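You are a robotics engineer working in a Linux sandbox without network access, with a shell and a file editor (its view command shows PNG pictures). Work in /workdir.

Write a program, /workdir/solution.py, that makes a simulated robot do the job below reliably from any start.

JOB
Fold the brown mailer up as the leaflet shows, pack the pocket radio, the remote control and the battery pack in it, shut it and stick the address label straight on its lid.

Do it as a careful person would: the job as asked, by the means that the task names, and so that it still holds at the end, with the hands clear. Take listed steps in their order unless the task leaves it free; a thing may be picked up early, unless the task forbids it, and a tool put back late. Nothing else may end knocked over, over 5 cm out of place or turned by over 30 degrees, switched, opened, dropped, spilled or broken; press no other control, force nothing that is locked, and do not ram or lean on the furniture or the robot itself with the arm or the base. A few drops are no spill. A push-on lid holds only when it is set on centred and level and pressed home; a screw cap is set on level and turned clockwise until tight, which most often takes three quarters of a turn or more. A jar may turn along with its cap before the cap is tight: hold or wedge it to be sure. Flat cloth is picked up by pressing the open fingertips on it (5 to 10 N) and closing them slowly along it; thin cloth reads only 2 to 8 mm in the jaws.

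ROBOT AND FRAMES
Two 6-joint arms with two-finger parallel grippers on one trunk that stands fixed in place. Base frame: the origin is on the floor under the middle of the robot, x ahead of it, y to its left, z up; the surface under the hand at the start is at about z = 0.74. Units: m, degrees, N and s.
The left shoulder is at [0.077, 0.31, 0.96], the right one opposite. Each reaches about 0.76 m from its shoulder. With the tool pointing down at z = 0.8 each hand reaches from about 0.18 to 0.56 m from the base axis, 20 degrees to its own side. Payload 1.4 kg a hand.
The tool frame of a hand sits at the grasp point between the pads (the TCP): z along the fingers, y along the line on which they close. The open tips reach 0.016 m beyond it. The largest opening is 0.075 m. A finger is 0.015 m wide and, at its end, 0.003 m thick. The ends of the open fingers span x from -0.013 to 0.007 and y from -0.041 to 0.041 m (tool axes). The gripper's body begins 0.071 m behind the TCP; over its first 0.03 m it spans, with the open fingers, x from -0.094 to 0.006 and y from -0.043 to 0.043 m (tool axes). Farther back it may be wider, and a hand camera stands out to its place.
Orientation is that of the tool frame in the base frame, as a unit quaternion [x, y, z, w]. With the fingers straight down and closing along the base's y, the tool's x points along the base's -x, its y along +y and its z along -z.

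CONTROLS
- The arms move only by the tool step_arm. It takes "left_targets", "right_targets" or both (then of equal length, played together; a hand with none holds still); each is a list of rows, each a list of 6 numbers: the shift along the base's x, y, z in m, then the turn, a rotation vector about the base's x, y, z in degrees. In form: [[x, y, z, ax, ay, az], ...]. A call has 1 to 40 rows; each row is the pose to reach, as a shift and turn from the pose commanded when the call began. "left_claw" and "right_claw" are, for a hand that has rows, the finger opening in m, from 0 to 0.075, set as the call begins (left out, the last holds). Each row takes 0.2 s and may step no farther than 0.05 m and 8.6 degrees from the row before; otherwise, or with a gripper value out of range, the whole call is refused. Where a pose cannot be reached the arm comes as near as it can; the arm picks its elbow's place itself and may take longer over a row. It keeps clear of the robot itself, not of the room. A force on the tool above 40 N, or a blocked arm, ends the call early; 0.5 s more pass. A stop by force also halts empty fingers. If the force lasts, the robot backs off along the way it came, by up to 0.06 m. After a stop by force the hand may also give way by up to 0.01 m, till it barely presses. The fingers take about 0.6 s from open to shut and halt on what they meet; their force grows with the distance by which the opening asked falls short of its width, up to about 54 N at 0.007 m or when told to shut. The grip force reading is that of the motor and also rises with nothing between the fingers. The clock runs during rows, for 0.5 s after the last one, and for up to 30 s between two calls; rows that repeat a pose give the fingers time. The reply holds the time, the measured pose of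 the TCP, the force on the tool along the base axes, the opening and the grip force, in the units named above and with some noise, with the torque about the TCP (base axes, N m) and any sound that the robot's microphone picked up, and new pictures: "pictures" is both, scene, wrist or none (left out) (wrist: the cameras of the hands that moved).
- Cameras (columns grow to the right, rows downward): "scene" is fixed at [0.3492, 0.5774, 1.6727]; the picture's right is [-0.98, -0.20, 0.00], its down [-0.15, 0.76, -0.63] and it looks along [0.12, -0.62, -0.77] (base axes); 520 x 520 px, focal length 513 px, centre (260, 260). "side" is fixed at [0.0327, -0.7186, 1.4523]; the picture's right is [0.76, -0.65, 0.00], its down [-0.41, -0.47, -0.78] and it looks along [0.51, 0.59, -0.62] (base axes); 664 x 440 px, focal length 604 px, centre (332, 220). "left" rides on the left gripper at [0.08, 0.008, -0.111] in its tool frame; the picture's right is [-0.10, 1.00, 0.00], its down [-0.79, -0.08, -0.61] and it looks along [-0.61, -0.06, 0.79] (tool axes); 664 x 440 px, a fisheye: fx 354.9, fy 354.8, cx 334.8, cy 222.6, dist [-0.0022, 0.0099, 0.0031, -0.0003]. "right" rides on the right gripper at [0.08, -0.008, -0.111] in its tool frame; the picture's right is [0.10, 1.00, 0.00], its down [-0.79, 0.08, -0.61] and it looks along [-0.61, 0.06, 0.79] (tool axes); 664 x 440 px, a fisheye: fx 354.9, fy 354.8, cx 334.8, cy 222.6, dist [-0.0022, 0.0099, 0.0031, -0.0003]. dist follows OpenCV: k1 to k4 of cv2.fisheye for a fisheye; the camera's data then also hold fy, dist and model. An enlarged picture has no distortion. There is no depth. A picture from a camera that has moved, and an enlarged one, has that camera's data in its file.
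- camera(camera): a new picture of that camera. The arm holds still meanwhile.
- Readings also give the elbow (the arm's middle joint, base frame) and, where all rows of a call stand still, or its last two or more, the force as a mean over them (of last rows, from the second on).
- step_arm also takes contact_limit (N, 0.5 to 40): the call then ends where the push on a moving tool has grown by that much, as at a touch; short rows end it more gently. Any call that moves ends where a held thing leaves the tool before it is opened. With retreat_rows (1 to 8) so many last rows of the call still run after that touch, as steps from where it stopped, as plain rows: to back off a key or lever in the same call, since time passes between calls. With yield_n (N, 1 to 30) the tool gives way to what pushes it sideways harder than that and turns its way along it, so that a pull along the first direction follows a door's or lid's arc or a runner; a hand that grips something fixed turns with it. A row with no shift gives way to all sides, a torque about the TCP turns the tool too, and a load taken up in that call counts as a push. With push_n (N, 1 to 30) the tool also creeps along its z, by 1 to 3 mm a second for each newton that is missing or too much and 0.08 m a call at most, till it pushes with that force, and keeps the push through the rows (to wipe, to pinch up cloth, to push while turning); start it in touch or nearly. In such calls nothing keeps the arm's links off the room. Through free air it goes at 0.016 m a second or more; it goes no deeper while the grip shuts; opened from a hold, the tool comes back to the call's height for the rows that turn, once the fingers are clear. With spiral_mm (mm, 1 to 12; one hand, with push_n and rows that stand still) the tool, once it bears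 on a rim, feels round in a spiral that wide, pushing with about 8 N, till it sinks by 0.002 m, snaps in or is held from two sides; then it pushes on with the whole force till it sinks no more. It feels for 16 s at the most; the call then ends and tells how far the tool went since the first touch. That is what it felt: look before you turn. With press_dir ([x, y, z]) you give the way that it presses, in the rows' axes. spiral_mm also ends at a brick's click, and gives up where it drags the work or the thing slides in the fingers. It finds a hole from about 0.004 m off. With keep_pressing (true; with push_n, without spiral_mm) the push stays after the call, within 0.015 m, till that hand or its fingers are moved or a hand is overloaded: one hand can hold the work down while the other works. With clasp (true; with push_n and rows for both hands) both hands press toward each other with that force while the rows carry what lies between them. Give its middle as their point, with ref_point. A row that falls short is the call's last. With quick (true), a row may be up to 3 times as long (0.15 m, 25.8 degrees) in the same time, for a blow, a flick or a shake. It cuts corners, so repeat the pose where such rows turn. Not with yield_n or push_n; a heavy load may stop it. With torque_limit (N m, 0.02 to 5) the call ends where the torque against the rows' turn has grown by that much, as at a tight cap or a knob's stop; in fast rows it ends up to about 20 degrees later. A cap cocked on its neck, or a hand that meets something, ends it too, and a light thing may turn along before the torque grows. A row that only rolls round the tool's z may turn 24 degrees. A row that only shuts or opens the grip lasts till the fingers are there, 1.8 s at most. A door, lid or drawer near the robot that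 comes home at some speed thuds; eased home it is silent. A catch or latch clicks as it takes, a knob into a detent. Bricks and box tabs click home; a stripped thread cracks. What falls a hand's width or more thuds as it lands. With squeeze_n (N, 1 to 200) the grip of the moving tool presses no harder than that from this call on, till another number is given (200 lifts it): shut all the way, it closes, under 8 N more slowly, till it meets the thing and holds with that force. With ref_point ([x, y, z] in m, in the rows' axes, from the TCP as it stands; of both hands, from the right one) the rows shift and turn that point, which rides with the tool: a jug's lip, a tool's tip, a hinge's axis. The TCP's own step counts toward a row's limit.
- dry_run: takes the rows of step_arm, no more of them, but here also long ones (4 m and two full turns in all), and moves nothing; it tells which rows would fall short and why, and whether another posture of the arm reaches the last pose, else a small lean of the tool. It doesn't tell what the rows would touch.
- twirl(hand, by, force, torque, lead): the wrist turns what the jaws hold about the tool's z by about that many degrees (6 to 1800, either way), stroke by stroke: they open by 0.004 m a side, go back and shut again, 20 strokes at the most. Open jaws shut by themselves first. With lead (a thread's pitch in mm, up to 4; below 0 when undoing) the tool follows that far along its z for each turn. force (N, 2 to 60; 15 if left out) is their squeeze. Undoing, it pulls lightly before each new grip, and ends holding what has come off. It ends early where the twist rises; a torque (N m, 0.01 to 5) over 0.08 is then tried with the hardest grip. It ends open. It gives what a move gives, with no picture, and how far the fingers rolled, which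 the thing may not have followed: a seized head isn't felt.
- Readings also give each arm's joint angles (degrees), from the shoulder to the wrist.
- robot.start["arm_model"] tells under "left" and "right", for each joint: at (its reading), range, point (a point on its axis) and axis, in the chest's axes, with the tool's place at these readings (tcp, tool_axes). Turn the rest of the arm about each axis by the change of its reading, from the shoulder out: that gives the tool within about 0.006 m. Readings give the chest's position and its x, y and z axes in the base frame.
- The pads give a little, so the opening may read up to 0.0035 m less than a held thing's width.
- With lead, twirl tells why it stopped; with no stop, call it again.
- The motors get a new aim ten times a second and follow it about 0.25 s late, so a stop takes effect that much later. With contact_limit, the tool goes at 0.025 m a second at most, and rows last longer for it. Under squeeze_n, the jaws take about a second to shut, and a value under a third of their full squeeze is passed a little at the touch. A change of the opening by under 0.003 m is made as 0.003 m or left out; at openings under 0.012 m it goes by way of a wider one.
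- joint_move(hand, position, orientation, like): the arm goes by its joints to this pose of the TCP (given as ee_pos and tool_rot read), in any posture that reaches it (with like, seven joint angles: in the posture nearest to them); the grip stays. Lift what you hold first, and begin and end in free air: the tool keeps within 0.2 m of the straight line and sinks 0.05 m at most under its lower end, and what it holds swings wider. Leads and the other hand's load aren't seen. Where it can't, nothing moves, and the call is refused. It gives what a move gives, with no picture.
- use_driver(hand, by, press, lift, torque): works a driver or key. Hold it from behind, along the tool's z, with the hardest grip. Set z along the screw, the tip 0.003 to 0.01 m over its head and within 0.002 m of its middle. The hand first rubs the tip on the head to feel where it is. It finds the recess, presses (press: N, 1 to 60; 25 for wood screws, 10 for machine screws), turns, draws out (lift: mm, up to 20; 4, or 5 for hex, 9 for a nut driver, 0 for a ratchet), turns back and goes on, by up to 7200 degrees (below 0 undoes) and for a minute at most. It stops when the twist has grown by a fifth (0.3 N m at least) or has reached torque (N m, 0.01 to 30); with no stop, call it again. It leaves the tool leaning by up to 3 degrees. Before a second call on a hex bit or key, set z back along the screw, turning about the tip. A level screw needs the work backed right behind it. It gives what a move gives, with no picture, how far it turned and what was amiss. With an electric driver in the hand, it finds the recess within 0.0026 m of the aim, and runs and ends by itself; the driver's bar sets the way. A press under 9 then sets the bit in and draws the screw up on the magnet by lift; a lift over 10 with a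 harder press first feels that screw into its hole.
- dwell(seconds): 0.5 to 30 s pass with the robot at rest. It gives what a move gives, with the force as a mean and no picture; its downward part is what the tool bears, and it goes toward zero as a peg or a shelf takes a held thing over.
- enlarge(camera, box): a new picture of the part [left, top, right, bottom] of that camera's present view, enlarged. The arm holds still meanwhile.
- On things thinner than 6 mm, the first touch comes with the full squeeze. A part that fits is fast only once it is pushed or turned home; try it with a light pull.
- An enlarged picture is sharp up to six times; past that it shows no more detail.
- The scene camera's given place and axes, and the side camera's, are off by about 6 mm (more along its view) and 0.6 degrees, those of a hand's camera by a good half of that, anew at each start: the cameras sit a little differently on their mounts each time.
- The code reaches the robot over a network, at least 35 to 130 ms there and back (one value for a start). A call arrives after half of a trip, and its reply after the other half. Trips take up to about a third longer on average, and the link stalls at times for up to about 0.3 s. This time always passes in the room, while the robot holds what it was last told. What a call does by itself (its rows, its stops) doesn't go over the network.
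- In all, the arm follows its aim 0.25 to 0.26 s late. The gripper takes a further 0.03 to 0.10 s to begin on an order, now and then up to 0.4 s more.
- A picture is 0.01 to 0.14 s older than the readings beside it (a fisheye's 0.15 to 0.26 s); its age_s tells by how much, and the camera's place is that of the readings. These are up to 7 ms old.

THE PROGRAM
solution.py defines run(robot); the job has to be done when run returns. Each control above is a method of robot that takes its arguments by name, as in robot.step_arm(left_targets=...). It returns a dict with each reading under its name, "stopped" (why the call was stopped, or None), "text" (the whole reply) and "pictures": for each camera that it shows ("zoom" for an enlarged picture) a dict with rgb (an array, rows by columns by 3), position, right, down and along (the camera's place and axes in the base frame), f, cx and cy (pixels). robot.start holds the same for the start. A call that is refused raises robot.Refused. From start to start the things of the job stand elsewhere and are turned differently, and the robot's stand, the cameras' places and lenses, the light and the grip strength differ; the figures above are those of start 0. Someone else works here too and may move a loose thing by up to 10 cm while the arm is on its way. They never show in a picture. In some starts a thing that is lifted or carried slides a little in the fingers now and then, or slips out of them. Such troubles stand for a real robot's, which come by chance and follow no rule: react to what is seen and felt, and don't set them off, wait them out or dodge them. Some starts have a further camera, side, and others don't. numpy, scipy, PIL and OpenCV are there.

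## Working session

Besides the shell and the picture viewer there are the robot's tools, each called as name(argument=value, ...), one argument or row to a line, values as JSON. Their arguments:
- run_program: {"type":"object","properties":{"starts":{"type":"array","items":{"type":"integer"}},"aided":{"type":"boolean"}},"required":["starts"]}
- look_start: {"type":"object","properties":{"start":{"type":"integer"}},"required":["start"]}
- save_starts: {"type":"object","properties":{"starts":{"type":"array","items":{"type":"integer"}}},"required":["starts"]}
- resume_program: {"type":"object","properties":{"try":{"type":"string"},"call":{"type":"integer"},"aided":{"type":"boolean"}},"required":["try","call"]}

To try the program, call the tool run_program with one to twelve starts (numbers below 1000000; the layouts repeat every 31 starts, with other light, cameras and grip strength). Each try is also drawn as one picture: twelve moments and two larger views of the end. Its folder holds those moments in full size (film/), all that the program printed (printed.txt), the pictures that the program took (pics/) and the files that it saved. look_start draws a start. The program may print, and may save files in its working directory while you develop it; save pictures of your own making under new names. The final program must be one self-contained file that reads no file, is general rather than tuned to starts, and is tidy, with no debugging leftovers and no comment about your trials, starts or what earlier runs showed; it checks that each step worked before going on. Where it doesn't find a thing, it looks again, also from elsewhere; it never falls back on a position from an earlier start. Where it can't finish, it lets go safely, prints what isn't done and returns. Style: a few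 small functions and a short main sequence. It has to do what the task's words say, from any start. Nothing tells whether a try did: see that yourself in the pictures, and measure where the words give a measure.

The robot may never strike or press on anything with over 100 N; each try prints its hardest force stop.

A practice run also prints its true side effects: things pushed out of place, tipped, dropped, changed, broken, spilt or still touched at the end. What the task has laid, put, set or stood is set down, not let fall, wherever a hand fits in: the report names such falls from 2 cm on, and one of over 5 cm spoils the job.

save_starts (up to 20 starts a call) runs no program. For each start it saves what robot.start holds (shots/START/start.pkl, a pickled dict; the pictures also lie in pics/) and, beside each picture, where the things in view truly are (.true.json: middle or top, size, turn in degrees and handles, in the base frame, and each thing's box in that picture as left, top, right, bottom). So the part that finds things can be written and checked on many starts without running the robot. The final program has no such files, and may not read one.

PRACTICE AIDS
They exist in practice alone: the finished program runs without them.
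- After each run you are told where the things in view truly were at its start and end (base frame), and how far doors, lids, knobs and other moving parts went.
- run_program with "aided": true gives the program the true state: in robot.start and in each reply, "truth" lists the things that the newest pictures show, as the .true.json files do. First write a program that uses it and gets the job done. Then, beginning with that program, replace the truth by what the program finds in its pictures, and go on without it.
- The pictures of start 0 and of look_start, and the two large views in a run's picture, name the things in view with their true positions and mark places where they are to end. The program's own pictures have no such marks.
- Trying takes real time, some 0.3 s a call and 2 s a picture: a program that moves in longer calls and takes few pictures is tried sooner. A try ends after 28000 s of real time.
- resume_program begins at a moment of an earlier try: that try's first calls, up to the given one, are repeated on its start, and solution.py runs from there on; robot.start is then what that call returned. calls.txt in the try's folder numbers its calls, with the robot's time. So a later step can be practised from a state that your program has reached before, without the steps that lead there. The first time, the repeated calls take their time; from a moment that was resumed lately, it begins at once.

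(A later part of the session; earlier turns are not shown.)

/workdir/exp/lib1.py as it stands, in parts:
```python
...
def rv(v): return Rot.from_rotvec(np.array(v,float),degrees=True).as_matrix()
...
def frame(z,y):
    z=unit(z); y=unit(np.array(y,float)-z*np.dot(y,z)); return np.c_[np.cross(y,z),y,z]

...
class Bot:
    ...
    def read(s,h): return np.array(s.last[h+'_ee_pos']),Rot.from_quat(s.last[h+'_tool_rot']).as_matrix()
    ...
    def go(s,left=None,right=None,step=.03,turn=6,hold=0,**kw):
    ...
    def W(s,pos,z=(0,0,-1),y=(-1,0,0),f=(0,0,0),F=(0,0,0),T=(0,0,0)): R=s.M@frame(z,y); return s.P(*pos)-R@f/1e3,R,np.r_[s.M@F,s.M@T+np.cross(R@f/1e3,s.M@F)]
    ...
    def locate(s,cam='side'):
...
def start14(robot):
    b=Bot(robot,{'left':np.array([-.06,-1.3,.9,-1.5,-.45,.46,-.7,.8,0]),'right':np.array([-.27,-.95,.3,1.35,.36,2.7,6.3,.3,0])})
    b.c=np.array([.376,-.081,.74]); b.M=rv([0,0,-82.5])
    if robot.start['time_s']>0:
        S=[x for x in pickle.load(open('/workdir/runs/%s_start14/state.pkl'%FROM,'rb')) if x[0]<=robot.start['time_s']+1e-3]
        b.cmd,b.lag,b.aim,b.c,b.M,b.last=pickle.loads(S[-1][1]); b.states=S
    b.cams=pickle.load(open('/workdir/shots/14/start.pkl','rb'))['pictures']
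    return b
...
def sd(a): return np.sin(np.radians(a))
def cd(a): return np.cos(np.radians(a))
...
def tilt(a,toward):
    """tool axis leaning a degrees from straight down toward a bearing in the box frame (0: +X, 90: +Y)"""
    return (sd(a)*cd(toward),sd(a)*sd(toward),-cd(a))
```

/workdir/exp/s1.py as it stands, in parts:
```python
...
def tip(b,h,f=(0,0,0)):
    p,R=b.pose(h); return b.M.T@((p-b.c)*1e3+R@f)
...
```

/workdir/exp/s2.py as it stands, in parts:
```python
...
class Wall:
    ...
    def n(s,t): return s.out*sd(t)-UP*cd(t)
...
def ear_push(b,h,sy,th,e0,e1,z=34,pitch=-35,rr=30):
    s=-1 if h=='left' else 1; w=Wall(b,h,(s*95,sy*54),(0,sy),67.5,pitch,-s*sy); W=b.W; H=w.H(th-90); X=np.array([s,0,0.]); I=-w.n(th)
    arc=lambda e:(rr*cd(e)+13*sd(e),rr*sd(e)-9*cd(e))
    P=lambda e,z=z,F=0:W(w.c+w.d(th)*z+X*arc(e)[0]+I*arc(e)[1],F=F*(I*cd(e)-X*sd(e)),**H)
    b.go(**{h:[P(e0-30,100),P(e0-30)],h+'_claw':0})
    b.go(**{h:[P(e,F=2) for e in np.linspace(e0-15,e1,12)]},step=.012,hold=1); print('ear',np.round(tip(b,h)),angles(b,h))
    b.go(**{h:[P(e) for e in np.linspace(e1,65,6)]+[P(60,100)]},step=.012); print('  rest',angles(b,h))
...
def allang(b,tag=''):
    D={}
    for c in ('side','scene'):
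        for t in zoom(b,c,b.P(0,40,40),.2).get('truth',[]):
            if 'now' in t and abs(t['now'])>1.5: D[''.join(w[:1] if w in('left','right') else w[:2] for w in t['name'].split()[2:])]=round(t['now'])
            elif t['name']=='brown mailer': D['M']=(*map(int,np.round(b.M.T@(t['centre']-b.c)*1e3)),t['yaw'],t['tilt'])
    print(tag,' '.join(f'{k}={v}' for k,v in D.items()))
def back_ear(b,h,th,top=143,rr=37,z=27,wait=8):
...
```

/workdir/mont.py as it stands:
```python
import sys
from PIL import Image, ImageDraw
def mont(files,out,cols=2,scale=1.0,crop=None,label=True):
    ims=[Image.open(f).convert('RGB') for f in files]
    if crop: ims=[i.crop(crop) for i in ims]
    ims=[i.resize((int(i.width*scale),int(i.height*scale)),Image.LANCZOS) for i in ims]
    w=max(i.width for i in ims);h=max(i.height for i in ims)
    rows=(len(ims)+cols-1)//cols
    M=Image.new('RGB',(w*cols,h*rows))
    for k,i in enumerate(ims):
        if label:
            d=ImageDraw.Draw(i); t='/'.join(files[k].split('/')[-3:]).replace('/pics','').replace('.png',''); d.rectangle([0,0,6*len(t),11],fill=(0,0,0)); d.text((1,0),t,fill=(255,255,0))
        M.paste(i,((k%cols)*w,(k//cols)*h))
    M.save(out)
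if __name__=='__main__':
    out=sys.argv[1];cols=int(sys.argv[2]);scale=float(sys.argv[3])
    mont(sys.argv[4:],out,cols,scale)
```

View /workdir/v/a.png

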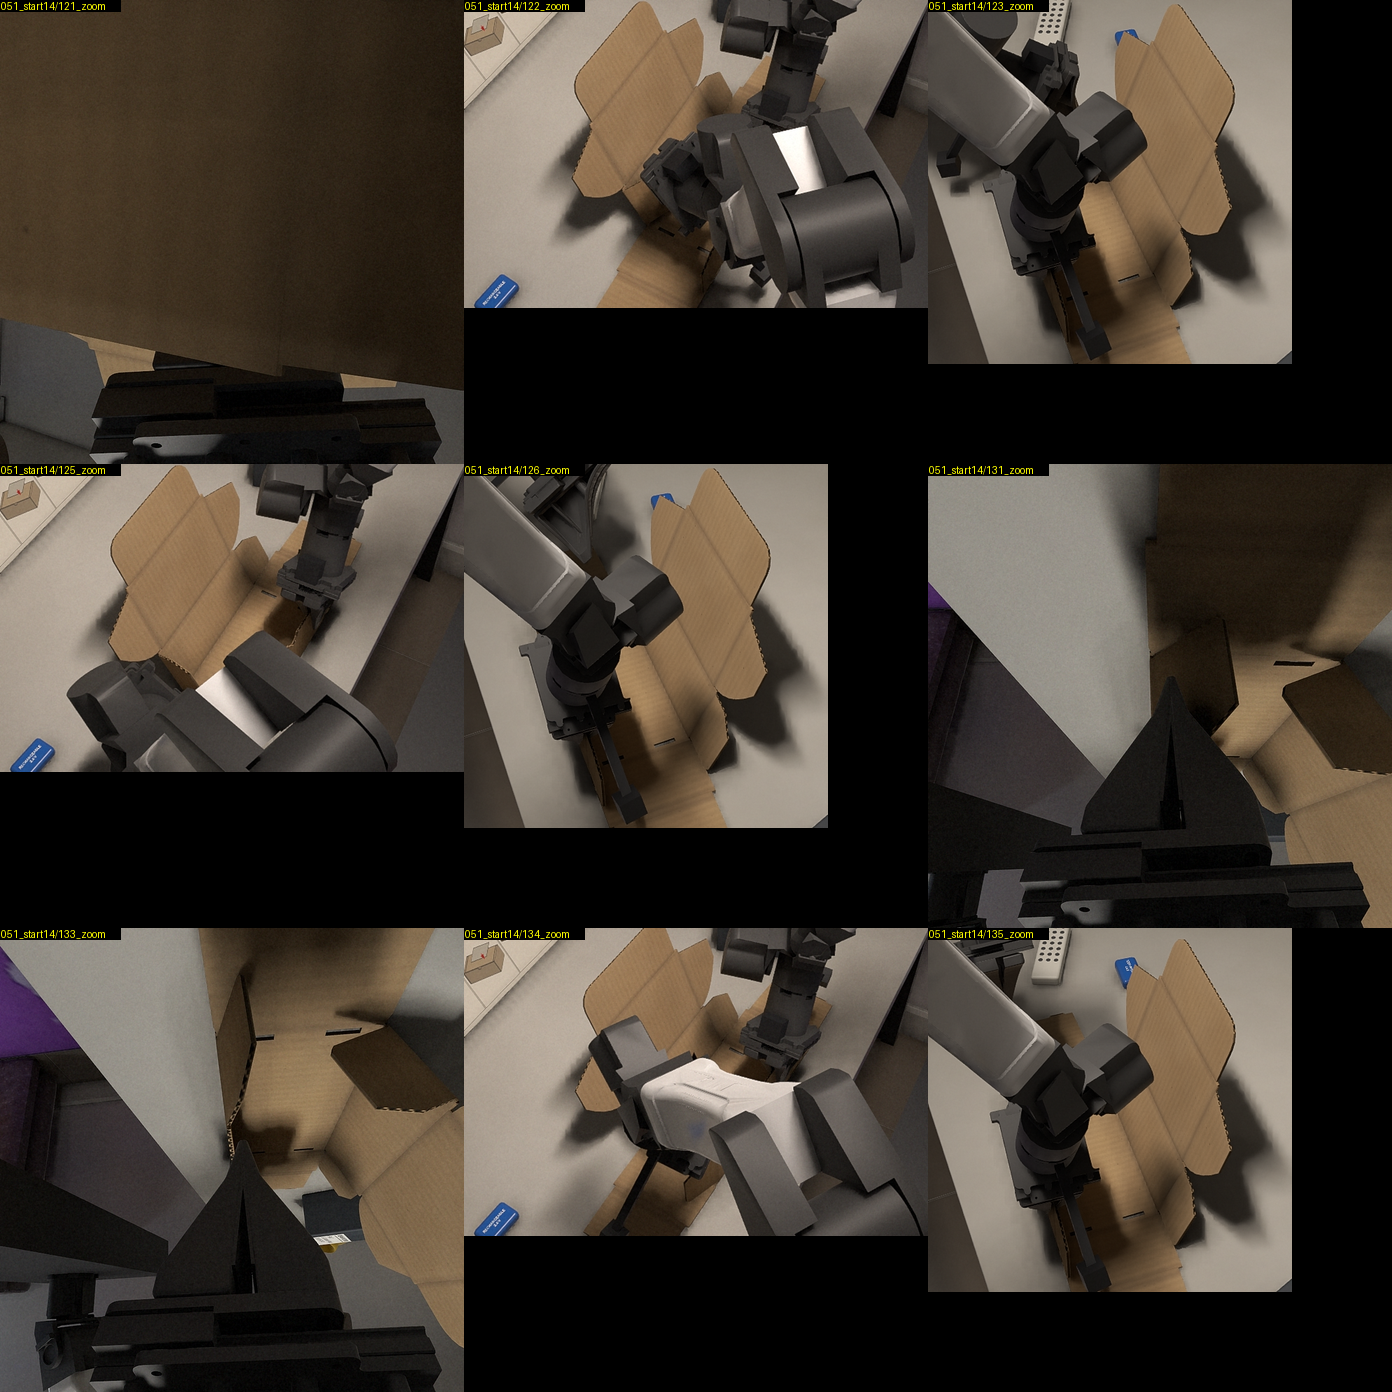

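```bash
cd /workdir
for r in 040 041 042; do echo == $r; cut -c1-170 runs/${r}_start14/printed.txt; done; ls runs/042_start14/pics | head -30
```

```text
== 040
loose 0.0199 [91. 24. 23.] [-2. -1.  0.] rinwa=107 rouwa=90 rfrea=89 rwato=62 lfrea=-28 frwa=81 rbaea=1 []
press 0.0199 [91. 20. 16.] [-1. -0. 13.] rinwa=98 rouwa=89 rfrea=89 rwato=73 lfrea=-28 frwa=81 rbaea=1 []
0.016 0.0162 [91. 21. 16.] [ 0.  0. 11.] rouwa=90 rinwa=103 rfrea=89 rwato=70 lfrea=-28 frwa=81 rbaea=1 []
0.012 0.0134 [92. 21. 16.] [-3. -0. 14.] rouwa=90 rinwa=106 rfrea=90 rwato=70 lfrea=-28 frwa=81 rbaea=1 []
0 0.0087 [93. 21. 16.] [-1. -1. 13.] rouwa=90 rinwa=110 rfrea=90 rwato=70 lfrea=-28 frwa=82 rbaea=1 []
== 041
loose 0.0157 [94. 18. 24.] [0. 0. 1.] [89.7, 62.4, 110.6, 89.5, 80.9] []
front 0.016 [97. 18. 24.] [-1. -1.  2.] [89.7, 64.3, 109.0, 89.5, 91.3] []
press 0.0157 [97. 14. 14.] [-2.  0. 18.] [89.6, 70.5, 103.8, 89.5, 91.2] []
0.012 0.0143 [97. 14. 14.] [-2. -2. 20.] [89.7, 70.6, 104.6, 89.5, 91.2] []
0 0.0143 [97. 14. 15.] [-3. -2. 18.] [89.7, 70.5, 104.7, 89.5, 91.2] []
hard 0.0143 [98.  8.  8.] [-2. -1. 30.] [89.7, 70.6, 104.8, 89.5, 91.2] []
hardsq 0.0087 [100.   9.   8.] [-2. -2. 32.] [90.1, 67.9, 112.1, 89.6, 91.3] []
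lean 0.0087 [97. 11. 10.] [ -4. -10.  31.] [90.1, 68.2, 111.9, 89.6, 91.3] []
lean 0.0087 [104.   9.   9.] [-3.  7. 29.] [90.0, 68.1, 112.0, 89.5, 91.3] []
== 042
loose 0.0157 0.7 [94. 18. 24.] [0. 0. 1.] [89.7, 62.4, 110.7, 89.5, 80.9] 84.0 3.7
['stopped', 'text', 'time_s', 'left_ee_pos', 'left_tool_rot', 'left_ft_force', 'left_mean force', 'left_wrist_torque', 'left_opening', 'left_gripper_force', 'left_joint a
front 0.016 1.3 [97. 19. 24.] [-0. -1.  2.] [89.7, 64.3, 109.0, 89.5, 91.3] 84.1 3.5
0.0115 0.0162 1.0 [99. 20. 23.] [-1.  1.  2.] [89.7, 64.6, 108.4, 89.5, 91.3] 83.7 3.5
0.0115 0.0118 1.2 [100.  20.  23.] [-2. -1.  1.] [90.0, 65.9, 111.7, 89.5, 91.3] 89.2 2.8
 p 0.0115 0.3 [100.  12.  12.] [-1. -0. 26.] [89.8, 69.6, 108.5, 89.5, 91.2] 89.6 2.4
0.0105 0.0176 1.2 [98. 18. 23.] [-1.  0. -1.] [89.5, 66.4, 104.5, 89.5, 91.2] 81.1 3.7
0.0105 0.0109 0.8 [100.  18.  23.] [-0.  1.  0.] [90.0, 66.7, 111.8, 89.5, 91.2] 90.2 2.7
 p 0.0109 1.2 [99. 10. 12.] [-3. -2. 28.] [89.9, 69.4, 109.4, 89.5, 91.2] 90.5 2.4
0.0095 0.0182 1.4 [97. 18. 24.] [-0. -0. -3.] [89.5, 66.5, 104.5, 89.5, 91.3] 81.2 3.7
0.0095 0.0098 1.5 [100.  18.  23.] [ 1. -0. -1.] [90.1, 67.3, 112.2, 89.6, 91.2] 91.4 2.6
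 p 0.0098 1.6 [100.  11.  12.] [-1.  0. 27.] [89.9, 70.2, 109.4, 89.5, 91.2] 91.4 2.3
0.0085 0.0182 1.3 [97. 19. 22.] [-0. -0. -3.] [89.6, 66.8, 104.5, 89.5, 91.3] 81.6 3.6
0.0085 0.0092 6.6 [101.  19.  22.] [-0. -1.  0.] [90.1, 67.3, 112.6, 89.6, 91.2] 91.9 2.6
 p 0.0092 6.5 [100.  13.  12.] [ 0. -1. 26.] [90.0, 69.6, 110.4, 89.5, 91.2] 91.9 2.4
0.0085 0.0185 1.7 [97. 20. 22.] [-1. -0. -0.] [89.5, 66.6, 104.4, 89.5, 91.3] 81.2 3.7
sq3 0.0092 7.1 [100.  20.  22.] [ 0. -1.  0.] [90.1, 66.9, 113.0, 89.6, 91.2] 91.9 2.7
 p 0.0095 4.0 [100.  12.   9.] [ 1. -2. 27.] [90.0, 69.6, 110.4, 89.5, 91.2] 91.9 2.4
per_force: 4.0
right_joint angles: [24.0, 24.7, 0.0, 140.9, -24.6, 98.3, 7.3]
right_elbow: [0.1791, -0.247, 1.2001]
right joints allow a turn about the tool's z of: [110.0, -130.0]
chest position: [-0.0004, 0.0002, 0.9601]
chest axes: [[1.0, 0.0, 0.0004], [0.0, 1.0, -0.0001], [-0.0004, 0.0001, 1.0]]
131_zoom.json
131_zoom.png
135_zoom.json
135_zoom.png
137_zoom.json
137_zoom.png
139_zoom.json
139_zoom.png
141_zoom.json
141_zoom.png
143_zoom.json
143_zoom.png
146_zoom.json
146_zoom.png
148_zoom.json
148_zoom.png
150_zoom.json
150_zoom.png
152_zoom.json
152_zoom.png
155_zoom.json
155_zoom.png
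157_zoom.json
157_zoom.png
159_zoom.json
159_zoom.png
161_zoom.json
161_zoom.png
163_zoom.json
163_zoom.png
```

```bash
cd /workdir; cat >> exp/s2.py <<'EOF'
def sw(b,cam,side):
    r=b.r.enlarge(camera=cam,box=[60,20,600,400]); D={t['name'][13:]:t['now'] for t in r.get('truth',[]) if 'now' in t}
    A=[D.get(k) for k in (side+' outer wall',side+' wall top',side+' inner wall',side+' front ear',side+' back ear','front wall','back wall')]
    if None in A[:3]: return A
    o,t,i=np.cumsum(A[:3]); return A,round(98.3+68*cd(o)+6.8*cd(t)+69.3*cd(i),1).item(),round(1.3+68*sd(o)+6.8*sd(t)+69.3*sd(i),1).item()
def side_wall(b,h,pitch=-25,Y=0,rr=43,lift=60,sq=8):
    s=-1 if h=='left' else 1; o='left' if h=='right' else 'right'; W=b.W
    def H(lean): R=rv([0,s*lean,0])@frame((0,0,-1),(-1,0,0))@rv([0,pitch,0]); return dict(z=R[:,2],y=R[:,1])
    def P(x,z,lean,w=0,F=(0,0)): return W((s*x,Y,z),f=(0,s*w/2,0),F=(s*F[0],0,F[1]),**H(lean))
    d=lambda t:np.array([cd(t),sd(t)]); n=lambda t:np.array([sd(t),-cd(t)])
    pt=lambda a,be:np.array([98.3,1.3])+68*d(a)+6.8*d(a+be/2)+rr*d(a+be)+n(a+be)*2
    p,Q,F=b.aim[o]; b.go(**{o:[(p+[0,0,lift/1e3],Q,F*0)],h:[P(275,110,30),P(275,50,45)],h+'_claw':0}); allang(b,'lifted')
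    b.go(**{h:[P(250,28,45),P(212,28,45)]},step=.015); print('under',np.round(tip(b,h)),*sw(b,h,h))
    b.go(**{o:[(p,Q,F*0),(p,Q,F)],h:[P(*pt(14,0),45),P(*pt(20,4),42)]},step=.01); print('hook',np.round(tip(b,h)),*sw(b,h,h))
    b.go(**{h:[P(*pt(a,be),40-a/6,F=-1.5*n(a+be)) for a,be in ((30,8),(40,12),(50,17),(60,22),(70,28),(80,35),(88,45))]},step=.015); print('up',np.round(tip(b,h)),*sw(b,h,h))
    b.go(**{h:[P(*pt(88,45),25,70,F=-1.5*n(133))],h+'_claw':.07},step=.012,hold=1)
    b.go(**{h:[P(*pt(90,be),25,70,F=-2*n(80+be)) for be in (55,65,75,85,95,105)]},step=.012); print('over',np.round(tip(b,h,(0,s*35,0))),*sw(b,h,h))
    for B in ((110,120,130),(140,150,160),(170,180,180)):
        way=[]
        for be in B:
            x,z=pt(90,be); lean=min(25,.35*(180-be)); way.append(P(x,z,lean,(99.6-x)/cd(lean),F=(0,-3)))
        r=b.go(**{h:way,h+'_claw':0},squeeze_n=sq,step=.006,hold=2); print(B[-1],r[h+'_opening'],np.round(tip(b,h)),*sw(b,h,h))
    return P
EOF
cat > exp/e16.py <<'EOF'
FROM='051'
def run(robot):
    b=start14(robot); W=b.W; h='right'; o='left'; r=25; b.locate()
    X=tip(b,h)[0]; w=Wall(b,h,(X,-54),(0,-1),67.5,-30,1); Q=lambda t,F:W(w.c+r*w.d(t),F=(0,0,-F),T=w.ax*.25,**w.H(t-90))
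    b.go(right=[Q(83,10)],left=[W((-150,-20,130),z=tilt(35,20),y=(-1,0,0))])
    ear_push(b,o,-1,84,0,150); allang(b); b.locate()
    b.go(right=[Q(88,10)],left=[W((-200,-20,130),z=tilt(35,20),y=(-1,0,0))])
    P=side_wall(b,o,Y=-10); allang(b)
    r=b.go(left=[P(95,24,0,F=(0,-15))],hold=2); print(r['left_opening'],np.round(tip(b,o)),*sw(b,o,o)); allang(b)
EOF
grep -n "" runs/051_start14/calls.txt | sed -n 120,130p; ./mk e16 126
```

```text
  File "/workdir/dry.py", line 25, in <module>
    t=[float(l.split()[1]) for l in open(f'/workdir/runs/{F}_start14/calls.txt') if l.split()[0]==sys.argv[1]][0]+.06
      ~~~~~~~~~~~~~~~~~~~~~~~~~~~~~~~~~~~~~~~~~~~~~~~~~~~~~~~~~~~~~~~~~~~~~~~~~~~~~~~~~~~~~~~~~~~~~~~~~~~~~~~~^^^
IndexError: list index out of range
```

```bash
cd /workdir; tail -18 runs/051_start14/calls.txt; ls runs/051_start14/pics | head -4
```

```text
93 121.8 s enlarge
94 125.2 s step_arm
95 125.3 s enlarge
96 128.7 s step_arm
97 128.7 s enlarge
98 128.8 s enlarge
99 128.8 s enlarge
100 132.0 s step_arm
101 132.1 s enlarge
102 132.1 s enlarge
103 133.7 s step_arm
104 137.7 s step_arm
105 140.8 s step_arm
106 140.9 s enlarge
107 143.9 s step_arm
108 144.0 s enlarge
109 144.0 s enlarge
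110 144.1 s enlarge
094_zoom.json
094_zoom.png
097_zoom.json
097_zoom.png
```

```bash
cd /workdir; ./mk e16 102
```

```text
dry ok 37 calls
```

resume_program(
  try="runs/051_start14",
  call=102,
  aided=true,
)

```text
start 14: the program ran to its end; ended at 169 s after 37 calls; force stops 0; side effects: ml box front is still touched; ml box left side is still touched; ml box left inner is still touched; ml box left front ear is still touched; picture: runs/052_start14/film.png
truly, at the start (base frame, m): brown mailer middle [0.376, -0.081, 0.741], turned -82.0 degrees; pocket radio middle [0.334, 0.216, 0.748], turned -82.0 degrees; brown mailer inside top [0.38, -0.08, 0.743], turned -82.0 degrees; remote control middle [0.462, 0.275, 0.748], turned -116.0 degrees; battery pack middle [0.545, 0.192, 0.748], turned -96.0 degrees; address label middle [0.449, -0.428, 0.815], turned -71.0 degrees; brown mailer front wall middle [0.289, -0.093, 0.741], turned to 0.0 degrees (shut 90.0, open 0.0); brown mailer right front ear middle [0.306, -0.21, 0.741], turned to -0.0 degrees (shut 90.0, open 0.0); brown mailer right outer wall middle [0.393, -0.212, 0.741], turned to -0.0 degrees (shut 90.0, open 0.0); brown mailer left front ear middle [0.274, 0.025, 0.741], turned to -0.0 degrees (shut 90.0, open 0.0); brown mailer right wall top middle [0.398, -0.249, 0.741], turned to 0.0 degrees (shut 90.0, open 0.0); brown mailer back wall middle [0.463, -0.069, 0.741], turned to -0.0 degrees (shut 90.0, open 0.0); brown mailer left outer wall middle [0.358, 0.05, 0.741], turned to -0.0 degrees (shut 90.0, open 0.0); brown mailer right back ear middle [0.477, -0.187, 0.741], turned to 0.0 degrees (shut 90.0, open 0.0); brown mailer right inner wall middle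 [0.403, -0.286, 0.741], turned to 0.0 degrees (shut 90.0, open 0.0); brown mailer left wall top middle [0.353, 0.087, 0.741], turned to 0.0 degrees (shut 90.0, open 0.0)
truly, at the end (base frame, m): brown mailer middle [0.365, -0.089, 0.741], turned -94.0 degrees; pocket radio middle [0.337, 0.227, 0.748], turned -86.0 degrees; brown mailer inside top [0.369, -0.089, 0.743], turned -94.0 degrees; remote control middle [0.462, 0.275, 0.748], turned -116.0 degrees; battery pack middle [0.545, 0.192, 0.748], turned -96.0 degrees; address label middle [0.449, -0.428, 0.815], turned -71.0 degrees; brown mailer left inner wall middle [0.374, 0.056, 0.776], turned to -1.0 degrees (shut 90.0, open 0.0); brown mailer left outer wall middle [0.374, 0.043, 0.741], turned to -0.0 degrees (shut 90.0, open 0.0); brown mailer left wall top middle [0.376, 0.075, 0.744], turned to 122.0 degrees (shut 90.0, open 0.0); brown mailer left front ear middle [0.333, 0.026, 0.774], turned to 39.9 degrees (shut 90.0, open 0.0); brown mailer right front ear middle [0.304, -0.204, 0.774], turned to 0.1 degrees (shut 90.0, open 0.0); brown mailer front wall middle [0.311, -0.086, 0.775], turned to 89.1 degrees (shut 90.0, open 0.0); brown mailer left back ear middle [0.419, 0.008, 0.781], turned to 78.3 degrees (shut 90.0, open 0.0); brown mailer right outer wall middle [0.357, -0.221, 0.742], turned to 0.4 degrees (shut 90.0, open 0.0); brown mailer right wall top middle [0.355, -0.259, 0.742], turned to -0.1 degrees (shut 90.0, open 0.0); brown mailer right back ear middle [0.426, -0.212, 0.771], turned to 0.1 degrees (shut 90.0, open 0.0)
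truly, parts that move: brown mailer front wall turns from 90 (shut) to 0 (open) degrees: 0 at the start, -28.8 to 93.2 on the way, 89.1 at the end; brown mailer right front ear turns from 90 (shut) to 0 (open) degrees: -0 at the start, -0 to 0.1 on the way, 0.1 at the end; brown mailer right outer wall turns from 90 (shut) to 0 (open) degrees: -0 at the start, -2.8 to 0.7 on the way, 0.4 at the end; brown mailer left front ear turns from 90 (shut) to 0 (open) degrees: -0 at the start, -0 to 147.1 on the way, 39.9 at the end; brown mailer right wall top turns from 90 (shut) to 0 (open) degrees: 0 at the start, -0.1 to 0 on the way, -0.1 at the end; brown mailer back wall turns from 90 (shut) to 0 (open) degrees: -0 at the start, -0 to 137.9 on the way, 63.4 at the end; brown mailer left outer wall turns from 90 (shut) to 0 (open) degrees: -0 at the start, -0 to 66 on the way, -0 at the end; brown mailer right back ear turns from 90 (shut) to 0 (open) degrees: 0 at the start, -0.9 to 0.2 on the way, 0.1 at the end
ear [-78. -41.  34.] lfrea=147 frwa=84 lbaea=78 lwato=1 linwa=1
  rest frwa=84 lfrea=76 lbaea=78 lwato=1 linwa=1
 M=(5, -7, 1, -93.0, 0) frwa=84 lfrea=76 lbaea=78
lifted M=(1, -14, 36, -93.0, 39) frwa=49 bawa=63
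under [-223.   -7.   21.] [1.8, 1.0, 0.8, None, None, 53.4, 62.8] 242.2 8.1
hook [-218.   -4.   41.] [10.5, 9.8, 9.2, 75.6, None, 89.0, 63.4] 231.9 50.2
up [-69. -10. 109.] [66.0, 62.4, 13.0, 87.2, 78.2, 88.8, None] 67.6 112.0
over [-90.  -6.  42.] [11.0, 59.8, 7.0, 74.7, 78.3, 89.0, None] 181.9 88.4
130 0.058 [-126.   -9.   24.] [7.8, 81.1, 4.8, 60.7, 78.3, 88.9, None] 161.3 86.5
160 0.0521 [-126.   -9.   20.] [8.4, 96.6, 4.5, 60.6, 78.3, 88.6, None] 140.7 83.1
180 0.0468 [-127.   -9.   18.] [8.8, 110.0, 4.2, 60.6, 78.3, 88.4, None] 124.5 75.8
 M=(10, -7, 1, -94.0, 0) linwa=4 louwa=9 lwato=110 lfrea=61 lbaea=78 frwa=88
0.0386 [-132.  -13.    7.] [-0.0, 122.0, -1.0, 39.9, 78.3, 89.1, None] 127.0 66.5
 M=(10, -8, 1, -94.0, 0) lwato=122 lfrea=40 frwa=89 lbaea=78
```

```bash
cd /workdir; for r in 036 037 039; do echo == $r; cut -c1-170 runs/${r}_start14/printed.txt; done; f=$(ls runs/052_start14/pics/*.png | tail -13 | head -6); python3 mont.py v/a.png 3 0.7 $f
```

```text
== 036
under [212. -12.  59.] rinwa=3 frwa=66 lfrea=-28 rwato=3 rouwa=5 louwa=-1 rfrea=81 rbaea=1
hook [205. -12.  57.] rinwa=9 frwa=80 lfrea=-28 rwato=10 rouwa=24 rfrea=81 rbaea=1
up [115. -14. 115.] rinwa=6 frwa=80 rwato=7 lfrea=-28 rouwa=78 rfrea=86 rbaea=1
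rest rinwa=1 frwa=80 lfrea=-28 rwato=1 rouwa=35 rfrea=81
up [115. -15. 115.] rinwa=3 frwa=81 rwato=4 lfrea=-28 rouwa=80 rfrea=87 rbaea=1
   rinwa=3 frwa=81 rwato=4 lfrea=-28 rouwa=80 rfrea=87 rbaea=1
rest frwa=81 rinwa=1 lfrea=-28 rwato=1 rouwa=43 rfrea=81
up [116. -15. 115.] rinwa=2 frwa=81 rwato=3 lfrea=-28 rouwa=80 rfrea=87 rbaea=1
   rinwa=2 frwa=81 rwato=3 lfrea=-28 rouwa=80 rfrea=87 rbaea=1
rest frwa=81 lfrea=-28 rinwa=1 rwato=1 rouwa=44 rfrea=81
== 037
up [ 73.  -2. 106.] rinwa=13 rwato=22 frwa=80 lfrea=-28 rouwa=93 rfrea=108 rbaea=1
open rinwa=12 rwato=27 frwa=80 lfrea=-28 rouwa=92 rfrea=105 rbaea=1
over [51. -1. 63.] rwato=76 rouwa=92 rinwa=29 rfrea=99 frwa=80 lfrea=-28 rbaea=1
130 0.028 [86. -1. 34.] rouwa=89 rinwa=78 rwato=76 rfrea=89 frwa=80 lfrea=-28 rbaea=1
160 0.014 [92. -1. 29.] rinwa=100 rouwa=89 rwato=73 rfrea=89 frwa=81 lfrea=-28 rbaea=1
180 0.009 [95. -2. 26.] rinwa=111 rouwa=90 rfrea=90 rwato=69 frwa=81 lfrea=-28 rbaea=1
sq 0.0087 [95. -2. 26.] rinwa=111 rouwa=90 rfrea=90 rwato=69 frwa=81 lfrea=-28 rbaea=1
rest rinwa=61 frwa=81 lfrea=-28 rwato=42 rfrea=81 rouwa=50 rbaea=1
 >  M[0 0 2]/-80/0 rinwa=61 frwa=81 lfrea=-28 rwato=42 rfrea=81 rouwa=50 rbaea=1
== 039
loose 0.0134 [94. -1. 27.] [-1.  0.  1.] rinwa=108 rouwa=90 rfrea=90 rwato=67 frwa=81 lfrea=-28 rbaea=1 []
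pitch 0.0134 [93. 12. 23.] [1. 1. 1.] rouwa=90 rinwa=110 rfrea=90 rwato=66 frwa=81 lfrea=-28 rbaea=1 []
sq 0.0087 [95. 14. 24.] [ 0.  0. -0.] rouwa=90 rinwa=115 rfrea=90 rwato=65 lfrea=-28 frwa=81 rbaea=1 []
20 0.0087 [94. 17. 21.] [-5. -2. 11.] rouwa=90 rinwa=115 rfrea=90 rwato=65 lfrea=-28 frwa=81 rbaea=1 []
14 0.0087 [92. 22. 20.] [-6. -3. 20.] rouwa=90 rinwa=114 rfrea=90 rwato=65 lfrea=-28 frwa=81 rbaea=1 []
10 0.0087 [93. 22. 17.] [-8. -4. 25.] rouwa=90 rinwa=114 rfrea=90 rwato=66 lfrea=-28 frwa=81 rbaea=1 []
8 0.0087 [93. 19. 12.] [-8. -3. 33.] rouwa=90 rinwa=113 rfrea=90 rwato=67 lfrea=-28 frwa=81 rbaea=1 []
open 0.0398 [93. 21. 25.] [ 1. -0. -2.] rinwa=89 rouwa=88 lfrea=-28 rfrea=89 rwato=63 frwa=81 rbaea=1 []
 >  M[12  7  6]/-76/1 rinwa=89 rouwa=88 lfrea=-28 rfrea=89 rwato=63 frwa=81 rbaea=1
```

View /workdir/v/a.png

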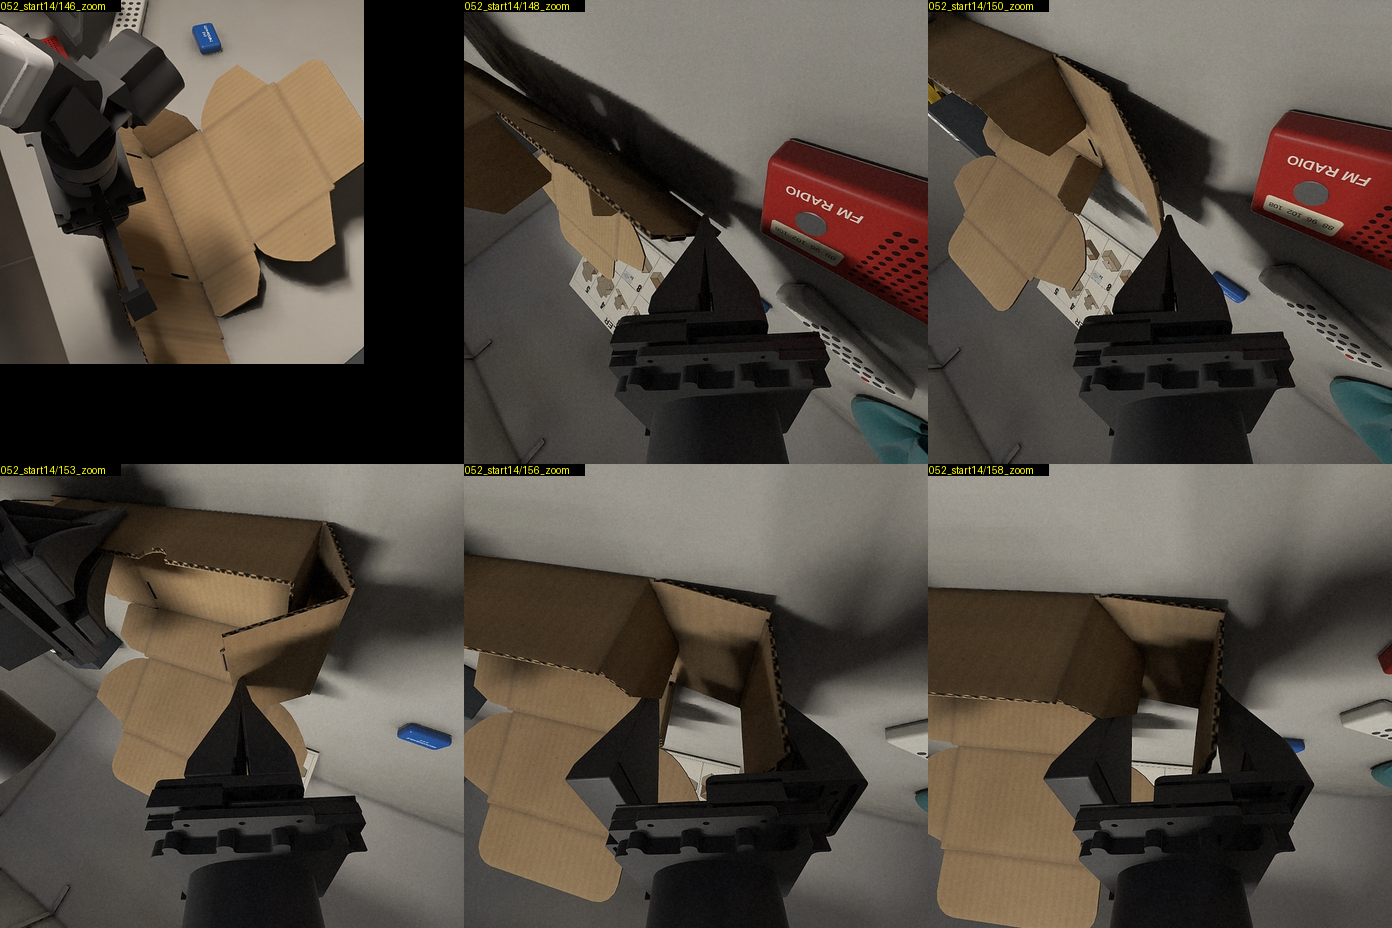

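```bash
cd /workdir; cat >> exp/s2.py <<'EOF'
def side_wall(b,h,pitch=-28,Y=-15,lift=55,sq=8):
    s=-1 if h=='left' else 1; o='left' if h=='right' else 'right'; W=b.W
    def H(lean): R=rv([0,s*lean,0])@frame((0,0,-1),(-1,0,0))@rv([0,pitch,0]); return dict(z=R[:,2],y=R[:,1])
    def P(x,z,lean,w=0,F=(0,0),Y=Y): return W((s*x,Y,z),f=(0,s*w/2,0),F=(s*F[0],0,F[1]),**H(lean))
    show=lambda tag,w=0:print(tag,b.last[h+'_opening'],np.round(tip(b,h,(0,s*w/2,0))),*sw(b,h,h))
    p,Q,F=b.aim[o]; b.go(**{o:[(p+[0,0,lift/1e3],Q,F*0)],h:[P(275,110,30),P(270,50,50,Y=-32)],h+'_claw':0})
    b.go(**{h:[P(250,25,50,Y=-32),P(215,18,50,Y=-32)]},step=.015); show('under')
    b.go(**{o:[(p,Q,F*0),(p,Q,F)],h:[P(213,32,50,Y=-25),P(205,55,50)]},step=.01); show('hook')
    b.go(**{h:[P(182,85,50),P(140,92,50,F=(-1.5,0))]},step=.015); show('65')
    b.go(**{h:[P(102,92,50,F=(-2,0))]},step=.012); show('90')
    b.go(**{h:[P(102,92,50,70,F=(-2,0))],h+'_claw':.07},step=.012,hold=1); show('open',70)
    b.go(**{h:[P(101,38,50,-70,F=(-4,0))]},step=.012); show('in',70)
    b.go(**{h:[P(101,35,l,-70,F=(-2,-2)) for l in (40,30,20)]},step=.012); show('turn',70)
    r=b.go(**{h:[P(101,z,l,-w,F=(0,-3)) for z,l,w in ((34,15,55),(32,10,40),(30,5,25),(28,0,10))],h+'_claw':0},squeeze_n=sq,step=.005,hold=3); show('shut')
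    return P
EOF
cat > exp/e17.py <<'EOF'
FROM='052'
def run(robot):
    b=start14(robot); W=b.W; h='right'; o='left'; r=25
    P=side_wall(b,o); allang(b)
    r=b.go(left=[P(96,24,0,F=(0,-15))],hold=2); print(r['left_opening'],np.round(tip(b,o)),*sw(b,o,o)); allang(b)
EOF
sed -n 108,120p runs/052_start14/calls.txt
```

```text
108 141.2 s enlarge
109 144.2 s step_arm
110 144.3 s enlarge
111 144.3 s enlarge
112 144.4 s enlarge
113 144.5 s enlarge
114 144.5 s enlarge
115 148.1 s step_arm
116 149.9 s step_arm
117 149.9 s enlarge
118 150.0 s enlarge
119 151.8 s step_arm
120 151.8 s enlarge
```

```bash
cd /workdir; ./mk e17 115
```

```text
dry ok 23 calls
```

resume_program(
  try="runs/052_start14",
  call=115,
  aided=true,
)

```text
start 14: the program ran to its end; ended at 169 s after 23 calls; force stops 0; side effects: ml box front is still touched; ml box left front ear is still touched; picture: runs/053_start14/film.png
truly, at the start (base frame, m): brown mailer middle [0.376, -0.081, 0.741], turned -82.0 degrees; pocket radio middle [0.334, 0.216, 0.748], turned -82.0 degrees; brown mailer inside top [0.38, -0.08, 0.743], turned -82.0 degrees; remote control middle [0.462, 0.275, 0.748], turned -116.0 degrees; battery pack middle [0.545, 0.192, 0.748], turned -96.0 degrees; address label middle [0.449, -0.428, 0.815], turned -71.0 degrees; brown mailer front wall middle [0.289, -0.093, 0.741], turned to 0.0 degrees (shut 90.0, open 0.0); brown mailer right front ear middle [0.306, -0.21, 0.741], turned to -0.0 degrees (shut 90.0, open 0.0); brown mailer right outer wall middle [0.393, -0.212, 0.741], turned to -0.0 degrees (shut 90.0, open 0.0); brown mailer left front ear middle [0.274, 0.025, 0.741], turned to -0.0 degrees (shut 90.0, open 0.0);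 brown mailer right wall top middle [0.398, -0.249, 0.741], turned to 0.0 degrees (shut 90.0, open 0.0); brown mailer back wall middle [0.463, -0.069, 0.741], turned to -0.0 degrees (shut 90.0, open 0.0); brown mailer left outer wall middle [0.358, 0.05, 0.741], turned to -0.0 degrees (shut 90.0, open 0.0); brown mailer right back ear middle [0.477, -0.187, 0.741], turned to 0.0 degrees (shut 90.0, open 0.0); brown mailer right inner wall middle [0.403, -0.286, 0.741], turned to 0.0 degrees (shut 90.0, open 0.0); brown mailer left wall top middle [0.353, 0.087, 0.741], turned to 0.0 degrees (shut 90.0, open 0.0)
truly, at the end (base frame, m): brown mailer middle [0.371, -0.085, 0.741], turned -94.0 degrees; pocket radio middle [0.337, 0.227, 0.748], turned -86.0 degrees; brown mailer inside top [0.375, -0.085, 0.743], turned -94.0 degrees; remote control middle [0.462, 0.275, 0.748], turned -116.0 degrees; battery pack middle [0.545, 0.192, 0.748], turned -96.0 degrees; address label middle [0.449, -0.428, 0.815], turned -71.0 degrees; brown mailer left front ear middle [0.347, 0.013, 0.775], turned to 88.4 degrees (shut 90.0, open 0.0); brown mailer right front ear middle [0.308, -0.199, 0.774], turned to 0.1 degrees (shut 90.0, open 0.0); brown mailer left outer wall middle [0.381, 0.047, 0.745], turned to 6.2 degrees (shut 90.0, open 0.0); brown mailer front wall middle [0.316, -0.081, 0.775], turned to 88.0 degrees (shut 90.0, open 0.0); brown mailer left back ear middle [0.426, 0.011, 0.781], turned to 78.2 degrees (shut 90.0, open 0.0); brown mailer left wall top middle [0.383, 0.083, 0.752], turned to 41.7 degrees (shut 90.0, open 0.0); brown mailer right outer wall middle [0.362, -0.217, 0.742], turned to 0.3 degrees (shut 90.0, open 0.0); brown mailer left inner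 wall middle [0.385, 0.108, 0.779], turned to -0.6 degrees (shut 90.0, open 0.0); brown mailer right wall top middle [0.359, -0.254, 0.742], turned to -0.1 degrees (shut 90.0, open 0.0); brown mailer right back ear middle [0.431, -0.208, 0.771], turned to 0.1 degrees (shut 90.0, open 0.0)
truly, parts that move: brown mailer front wall turns from 90 (shut) to 0 (open) degrees: 0 at the start, 0 to 93.2 on the way, 88 at the end; brown mailer right front ear turns from 90 (shut) to 0 (open) degrees: -0 at the start, -0 to 0.1 on the way, 0.1 at the end; brown mailer right outer wall turns from 90 (shut) to 0 (open) degrees: -0 at the start, -0 to 0.6 on the way, 0.3 at the end; brown mailer left front ear turns from 90 (shut) to 0 (open) degrees: -0 at the start, -0 to 147.1 on the way, 88.4 at the end; brown mailer right wall top turns from 90 (shut) to 0 (open) degrees: 0 at the start, -0.1 to 0 on the way, -0.1 at the end; brown mailer back wall turns from 90 (shut) to 0 (open) degrees: -0 at the start, -0 to 63.4 on the way, 63.4 at the end; brown mailer left outer wall turns from 90 (shut) to 0 (open) degrees: -0 at the start, -0 to 23.9 on the way, 6.2 at the end; brown mailer right back ear turns from 90 (shut) to 0 (open) degrees: 0 at the start, 0 to 0.1 on the way, 0.1 at the end
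under 0.0 [-216.  -35.   17.] [0.7, 1.0, 0.8, 75.6, None, 52.2, None] 242.3 5.4
hook 0.0 [-207.  -17.   52.] [20.7, 8.6, 7.8, 75.6, None, 87.9, 63.4] 223.1 70.5
65 0.0 [-139.  -15.   93.] [23.9, 70.9, 13.2, 76.7, 78.2, 87.6, None] 138.5 101.5
90 0.0 [-98. -16.  94.] [6.4, 44.8, -0.6, 75.7, 78.2, 87.7, None] 214.1 67.7
open 0.0703 [-98. -18.  94.] [6.2, 42.0, -0.6, 75.7, 78.2, 87.8, None] 217.2 64.9
in 0.0703 [-45. -19. 101.] [6.2, 41.7, -0.6, 96.4, 78.2, 87.9, None] 217.5 64.6
turn 0.0703 [-31. -21.  57.] [6.2, 41.7, -0.6, 80.3, 78.2, 87.9, 63.4] 217.5 64.6
shut 0.0221 [-100.  -21.   21.] [6.2, 41.7, -0.6, 75.6, 78.2, 87.9, None] 217.5 64.6
 M=(6, -1, 1, -94.0, 0) lfrea=76 louwa=6 frwa=88 lwato=42 lbaea=78
0.0028 [-92. -20.  15.] [6.2, 41.7, -0.6, 88.4, 78.2, 88.0, None] 217.5 64.6
 M=(6, -2, 1, -94.0, 0) lfrea=88 louwa=6 frwa=88 lbaea=78 lwato=42
```

```bash
cd /workdir; python3 - <<'EOF'
s=open('exp/s2.py').read()
i=s.rindex('def side_wall'); t=s[i:]
t=t.replace("def side_wall(b,h,pitch","def side_wall(b,h,G,pitch")
t=t.replace("p,Q,F=b.aim[o]; b.go(**{o:[(p+[0,0,lift/1e3],Q,F*0)]","p,Q,F=G(74,8); b.go(**{o:[(p,Q,F*0),(p+[0,0,lift/1e3],Q,F*0)]")
t=t.replace("b.go(**{h:[P(102,92,50,70,F=(-2,0))],h+'_claw':.07}","b.go(**{h:[P(102,92,50,70,F=(-2,0))],o:[G(90,10)],h+'_claw':.07}")
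open('exp/s2.py','w').write(s[:i]+t)
EOF
cat > exp/e17.py <<'EOF'
FROM='052'
def run(robot):
    b=start14(robot); W=b.W; h='right'; o='left'; r=25
    X=tip(b,h)[0]; w=Wall(b,h,(X,-54),(0,-1),67.5,-30,1); Q=lambda t,F:W(w.c+r*w.d(t),F=(0,0,-F),T=w.ax*.25,**w.H(t-90))
    P=side_wall(b,o,Q); allang(b)
    r=b.go(left=[P(96,24,0,F=(0,-15))],hold=2); print(r['left_opening'],np.round(tip(b,o)),*sw(b,o,o)); allang(b)
EOF
./mk e17 115
```

```text
dry ok 23 calls
```

resume_program(
  try="runs/052_start14",
  call=115,
  aided=true,
)

```text
start 14: the program ran to its end; ended at 168 s after 23 calls; force stops 0; side effects: ml box front is still touched; ml box left side is still touched; ml box left inner is still touched; picture: runs/054_start14/film.png
truly, at the start (base frame, m): brown mailer middle [0.376, -0.081, 0.741], turned -82.0 degrees; pocket radio middle [0.334, 0.216, 0.748], turned -82.0 degrees; brown mailer inside top [0.38, -0.08, 0.743], turned -82.0 degrees; remote control middle [0.462, 0.275, 0.748], turned -116.0 degrees; battery pack middle [0.545, 0.192, 0.748], turned -96.0 degrees; address label middle [0.449, -0.428, 0.815], turned -71.0 degrees; brown mailer front wall middle [0.289, -0.093, 0.741], turned to 0.0 degrees (shut 90.0, open 0.0); brown mailer right front ear middle [0.306, -0.21, 0.741], turned to -0.0 degrees (shut 90.0, open 0.0); brown mailer right outer wall middle [0.393, -0.212, 0.741], turned to -0.0 degrees (shut 90.0, open 0.0); brown mailer left front ear middle [0.274, 0.025, 0.741], turned to -0.0 degrees (shut 90.0, open 0.0); brown mailer right wall top middle [0.398, -0.249, 0.741], turned to 0.0 degrees (shut 90.0, open 0.0); brown mailer back wall middle [0.463, -0.069, 0.741], turned to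 -0.0 degrees (shut 90.0, open 0.0); brown mailer left outer wall middle [0.358, 0.05, 0.741], turned to -0.0 degrees (shut 90.0, open 0.0); brown mailer right back ear middle [0.477, -0.187, 0.741], turned to 0.0 degrees (shut 90.0, open 0.0); brown mailer right inner wall middle [0.403, -0.286, 0.741], turned to 0.0 degrees (shut 90.0, open 0.0); brown mailer left wall top middle [0.353, 0.087, 0.741], turned to 0.0 degrees (shut 90.0, open 0.0)
truly, at the end (base frame, m): brown mailer middle [0.367, -0.087, 0.741], turned -94.0 degrees; pocket radio middle [0.337, 0.227, 0.748], turned -86.0 degrees; brown mailer inside top [0.371, -0.088, 0.743], turned -94.0 degrees; remote control middle [0.462, 0.275, 0.748], turned -116.0 degrees; battery pack middle [0.545, 0.192, 0.748], turned -96.0 degrees; address label middle [0.449, -0.428, 0.815], turned -71.0 degrees; brown mailer left front ear middle [0.344, 0.01, 0.774], turned to 89.5 degrees (shut 90.0, open 0.0); brown mailer left inner wall middle [0.373, -0.003, 0.781], turned to 108.8 degrees (shut 90.0, open 0.0); brown mailer left outer wall middle [0.374, 0.011, 0.776], turned to 89.3 degrees (shut 90.0, open 0.0); brown mailer left wall top middle [0.373, 0.009, 0.811], turned to 57.3 degrees (shut 90.0, open 0.0); brown mailer right front ear middle [0.305, -0.202, 0.774], turned to 0.1 degrees (shut 90.0, open 0.0); brown mailer left back ear middle [0.42, 0.004, 0.781], turned to 89.2 degrees (shut 90.0, open 0.0); brown mailer front wall middle [0.313, -0.084, 0.775], turned to 91.2 degrees (shut 90.0, open 0.0); brown mailer right outer wall middle [0.357, -0.22, 0.742], turned to 0.3 degrees (shut 90.0, open 0.0); brown mailer right wall top middle [0.355, -0.257, 0.742], turned to -0.1 degrees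 (shut 90.0, open 0.0); brown mailer back wall middle [0.435, -0.092, 0.772], turned to 64.1 degrees (shut 90.0, open 0.0)
truly, parts that move: brown mailer front wall turns from 90 (shut) to 0 (open) degrees: 0 at the start, 0 to 91.3 on the way, 91.2 at the end; brown mailer right front ear turns from 90 (shut) to 0 (open) degrees: -0 at the start, -0 to 0.1 on the way, 0.1 at the end; brown mailer right outer wall turns from 90 (shut) to 0 (open) degrees: -0 at the start, -0 to 0.3 on the way, 0.3 at the end; brown mailer left front ear turns from 90 (shut) to 0 (open) degrees: -0 at the start, -0 to 90 on the way, 89.5 at the end; brown mailer right wall top turns from 90 (shut) to 0 (open) degrees: 0 at the start, -0.1 to 0 on the way, -0.1 at the end; brown mailer back wall turns from 90 (shut) to 0 (open) degrees: -0 at the start, -0 to 64.1 on the way, 64.1 at the end; brown mailer left outer wall turns from 90 (shut) to 0 (open) degrees: -0 at the start, -0 to 90.4 on the way, 89.3 at the end; brown mailer right back ear turns from 90 (shut) to 0 (open) degrees: 0 at the start, 0 to 0.1 on the way, 0.1 at the end
under 0.0 [-216.  -35.   17.] [1.2, 1.0, 0.8, 75.6, None, 41.4, None] 242.3 6.6
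hook 0.0 [-207.  -16.   52.] [19.8, 8.7, 8.0, 75.6, None, 74.8, 63.8] 224.0 68.8
65 0.0 [-139.  -16.   94.] [60.0, 7.0, 6.0, 78.7, 78.2, 74.7, None] 155.2 132.7
90 0.0 [-99. -16.  94.] [84.4, 5.3, 4.3, 87.6, 86.6, 74.7, None] 100.1 144.9
open 0.07 [-99. -17.  93.] [86.3, 3.9, 3.3, 89.3, 87.6, 91.3, None] 98.4 145.1
in 0.07 [-49. -16. 102.] [90.4, 43.9, 11.7, 90.0, 91.3, 91.3, None] 35.6 112.9
turn 0.0703 [-27. -15.  65.] [90.3, 65.3, 34.8, 89.8, 94.0, 91.3, 64.0] 23.6 59.6
shut 0.0302 [-81. -13.  32.] [88.5, 63.3, 91.1, 89.4, 88.7, 91.2, 64.0] 62.5 10.8
 M=(8, -6, 1, -94.0, 0) lfrea=89 linwa=93 louwa=89 lwato=63 lbaea=89 frwa=91 bawa=64
0.0216 [-84. -14.  20.] [89.3, 57.6, 108.4, 89.5, 89.2, 91.2, 64.1] 75.8 6.0
 M=(8, -6, 1, -94.0, 0) lfrea=90 linwa=109 louwa=89 lwato=57 lbaea=89 frwa=91 bawa=64
```

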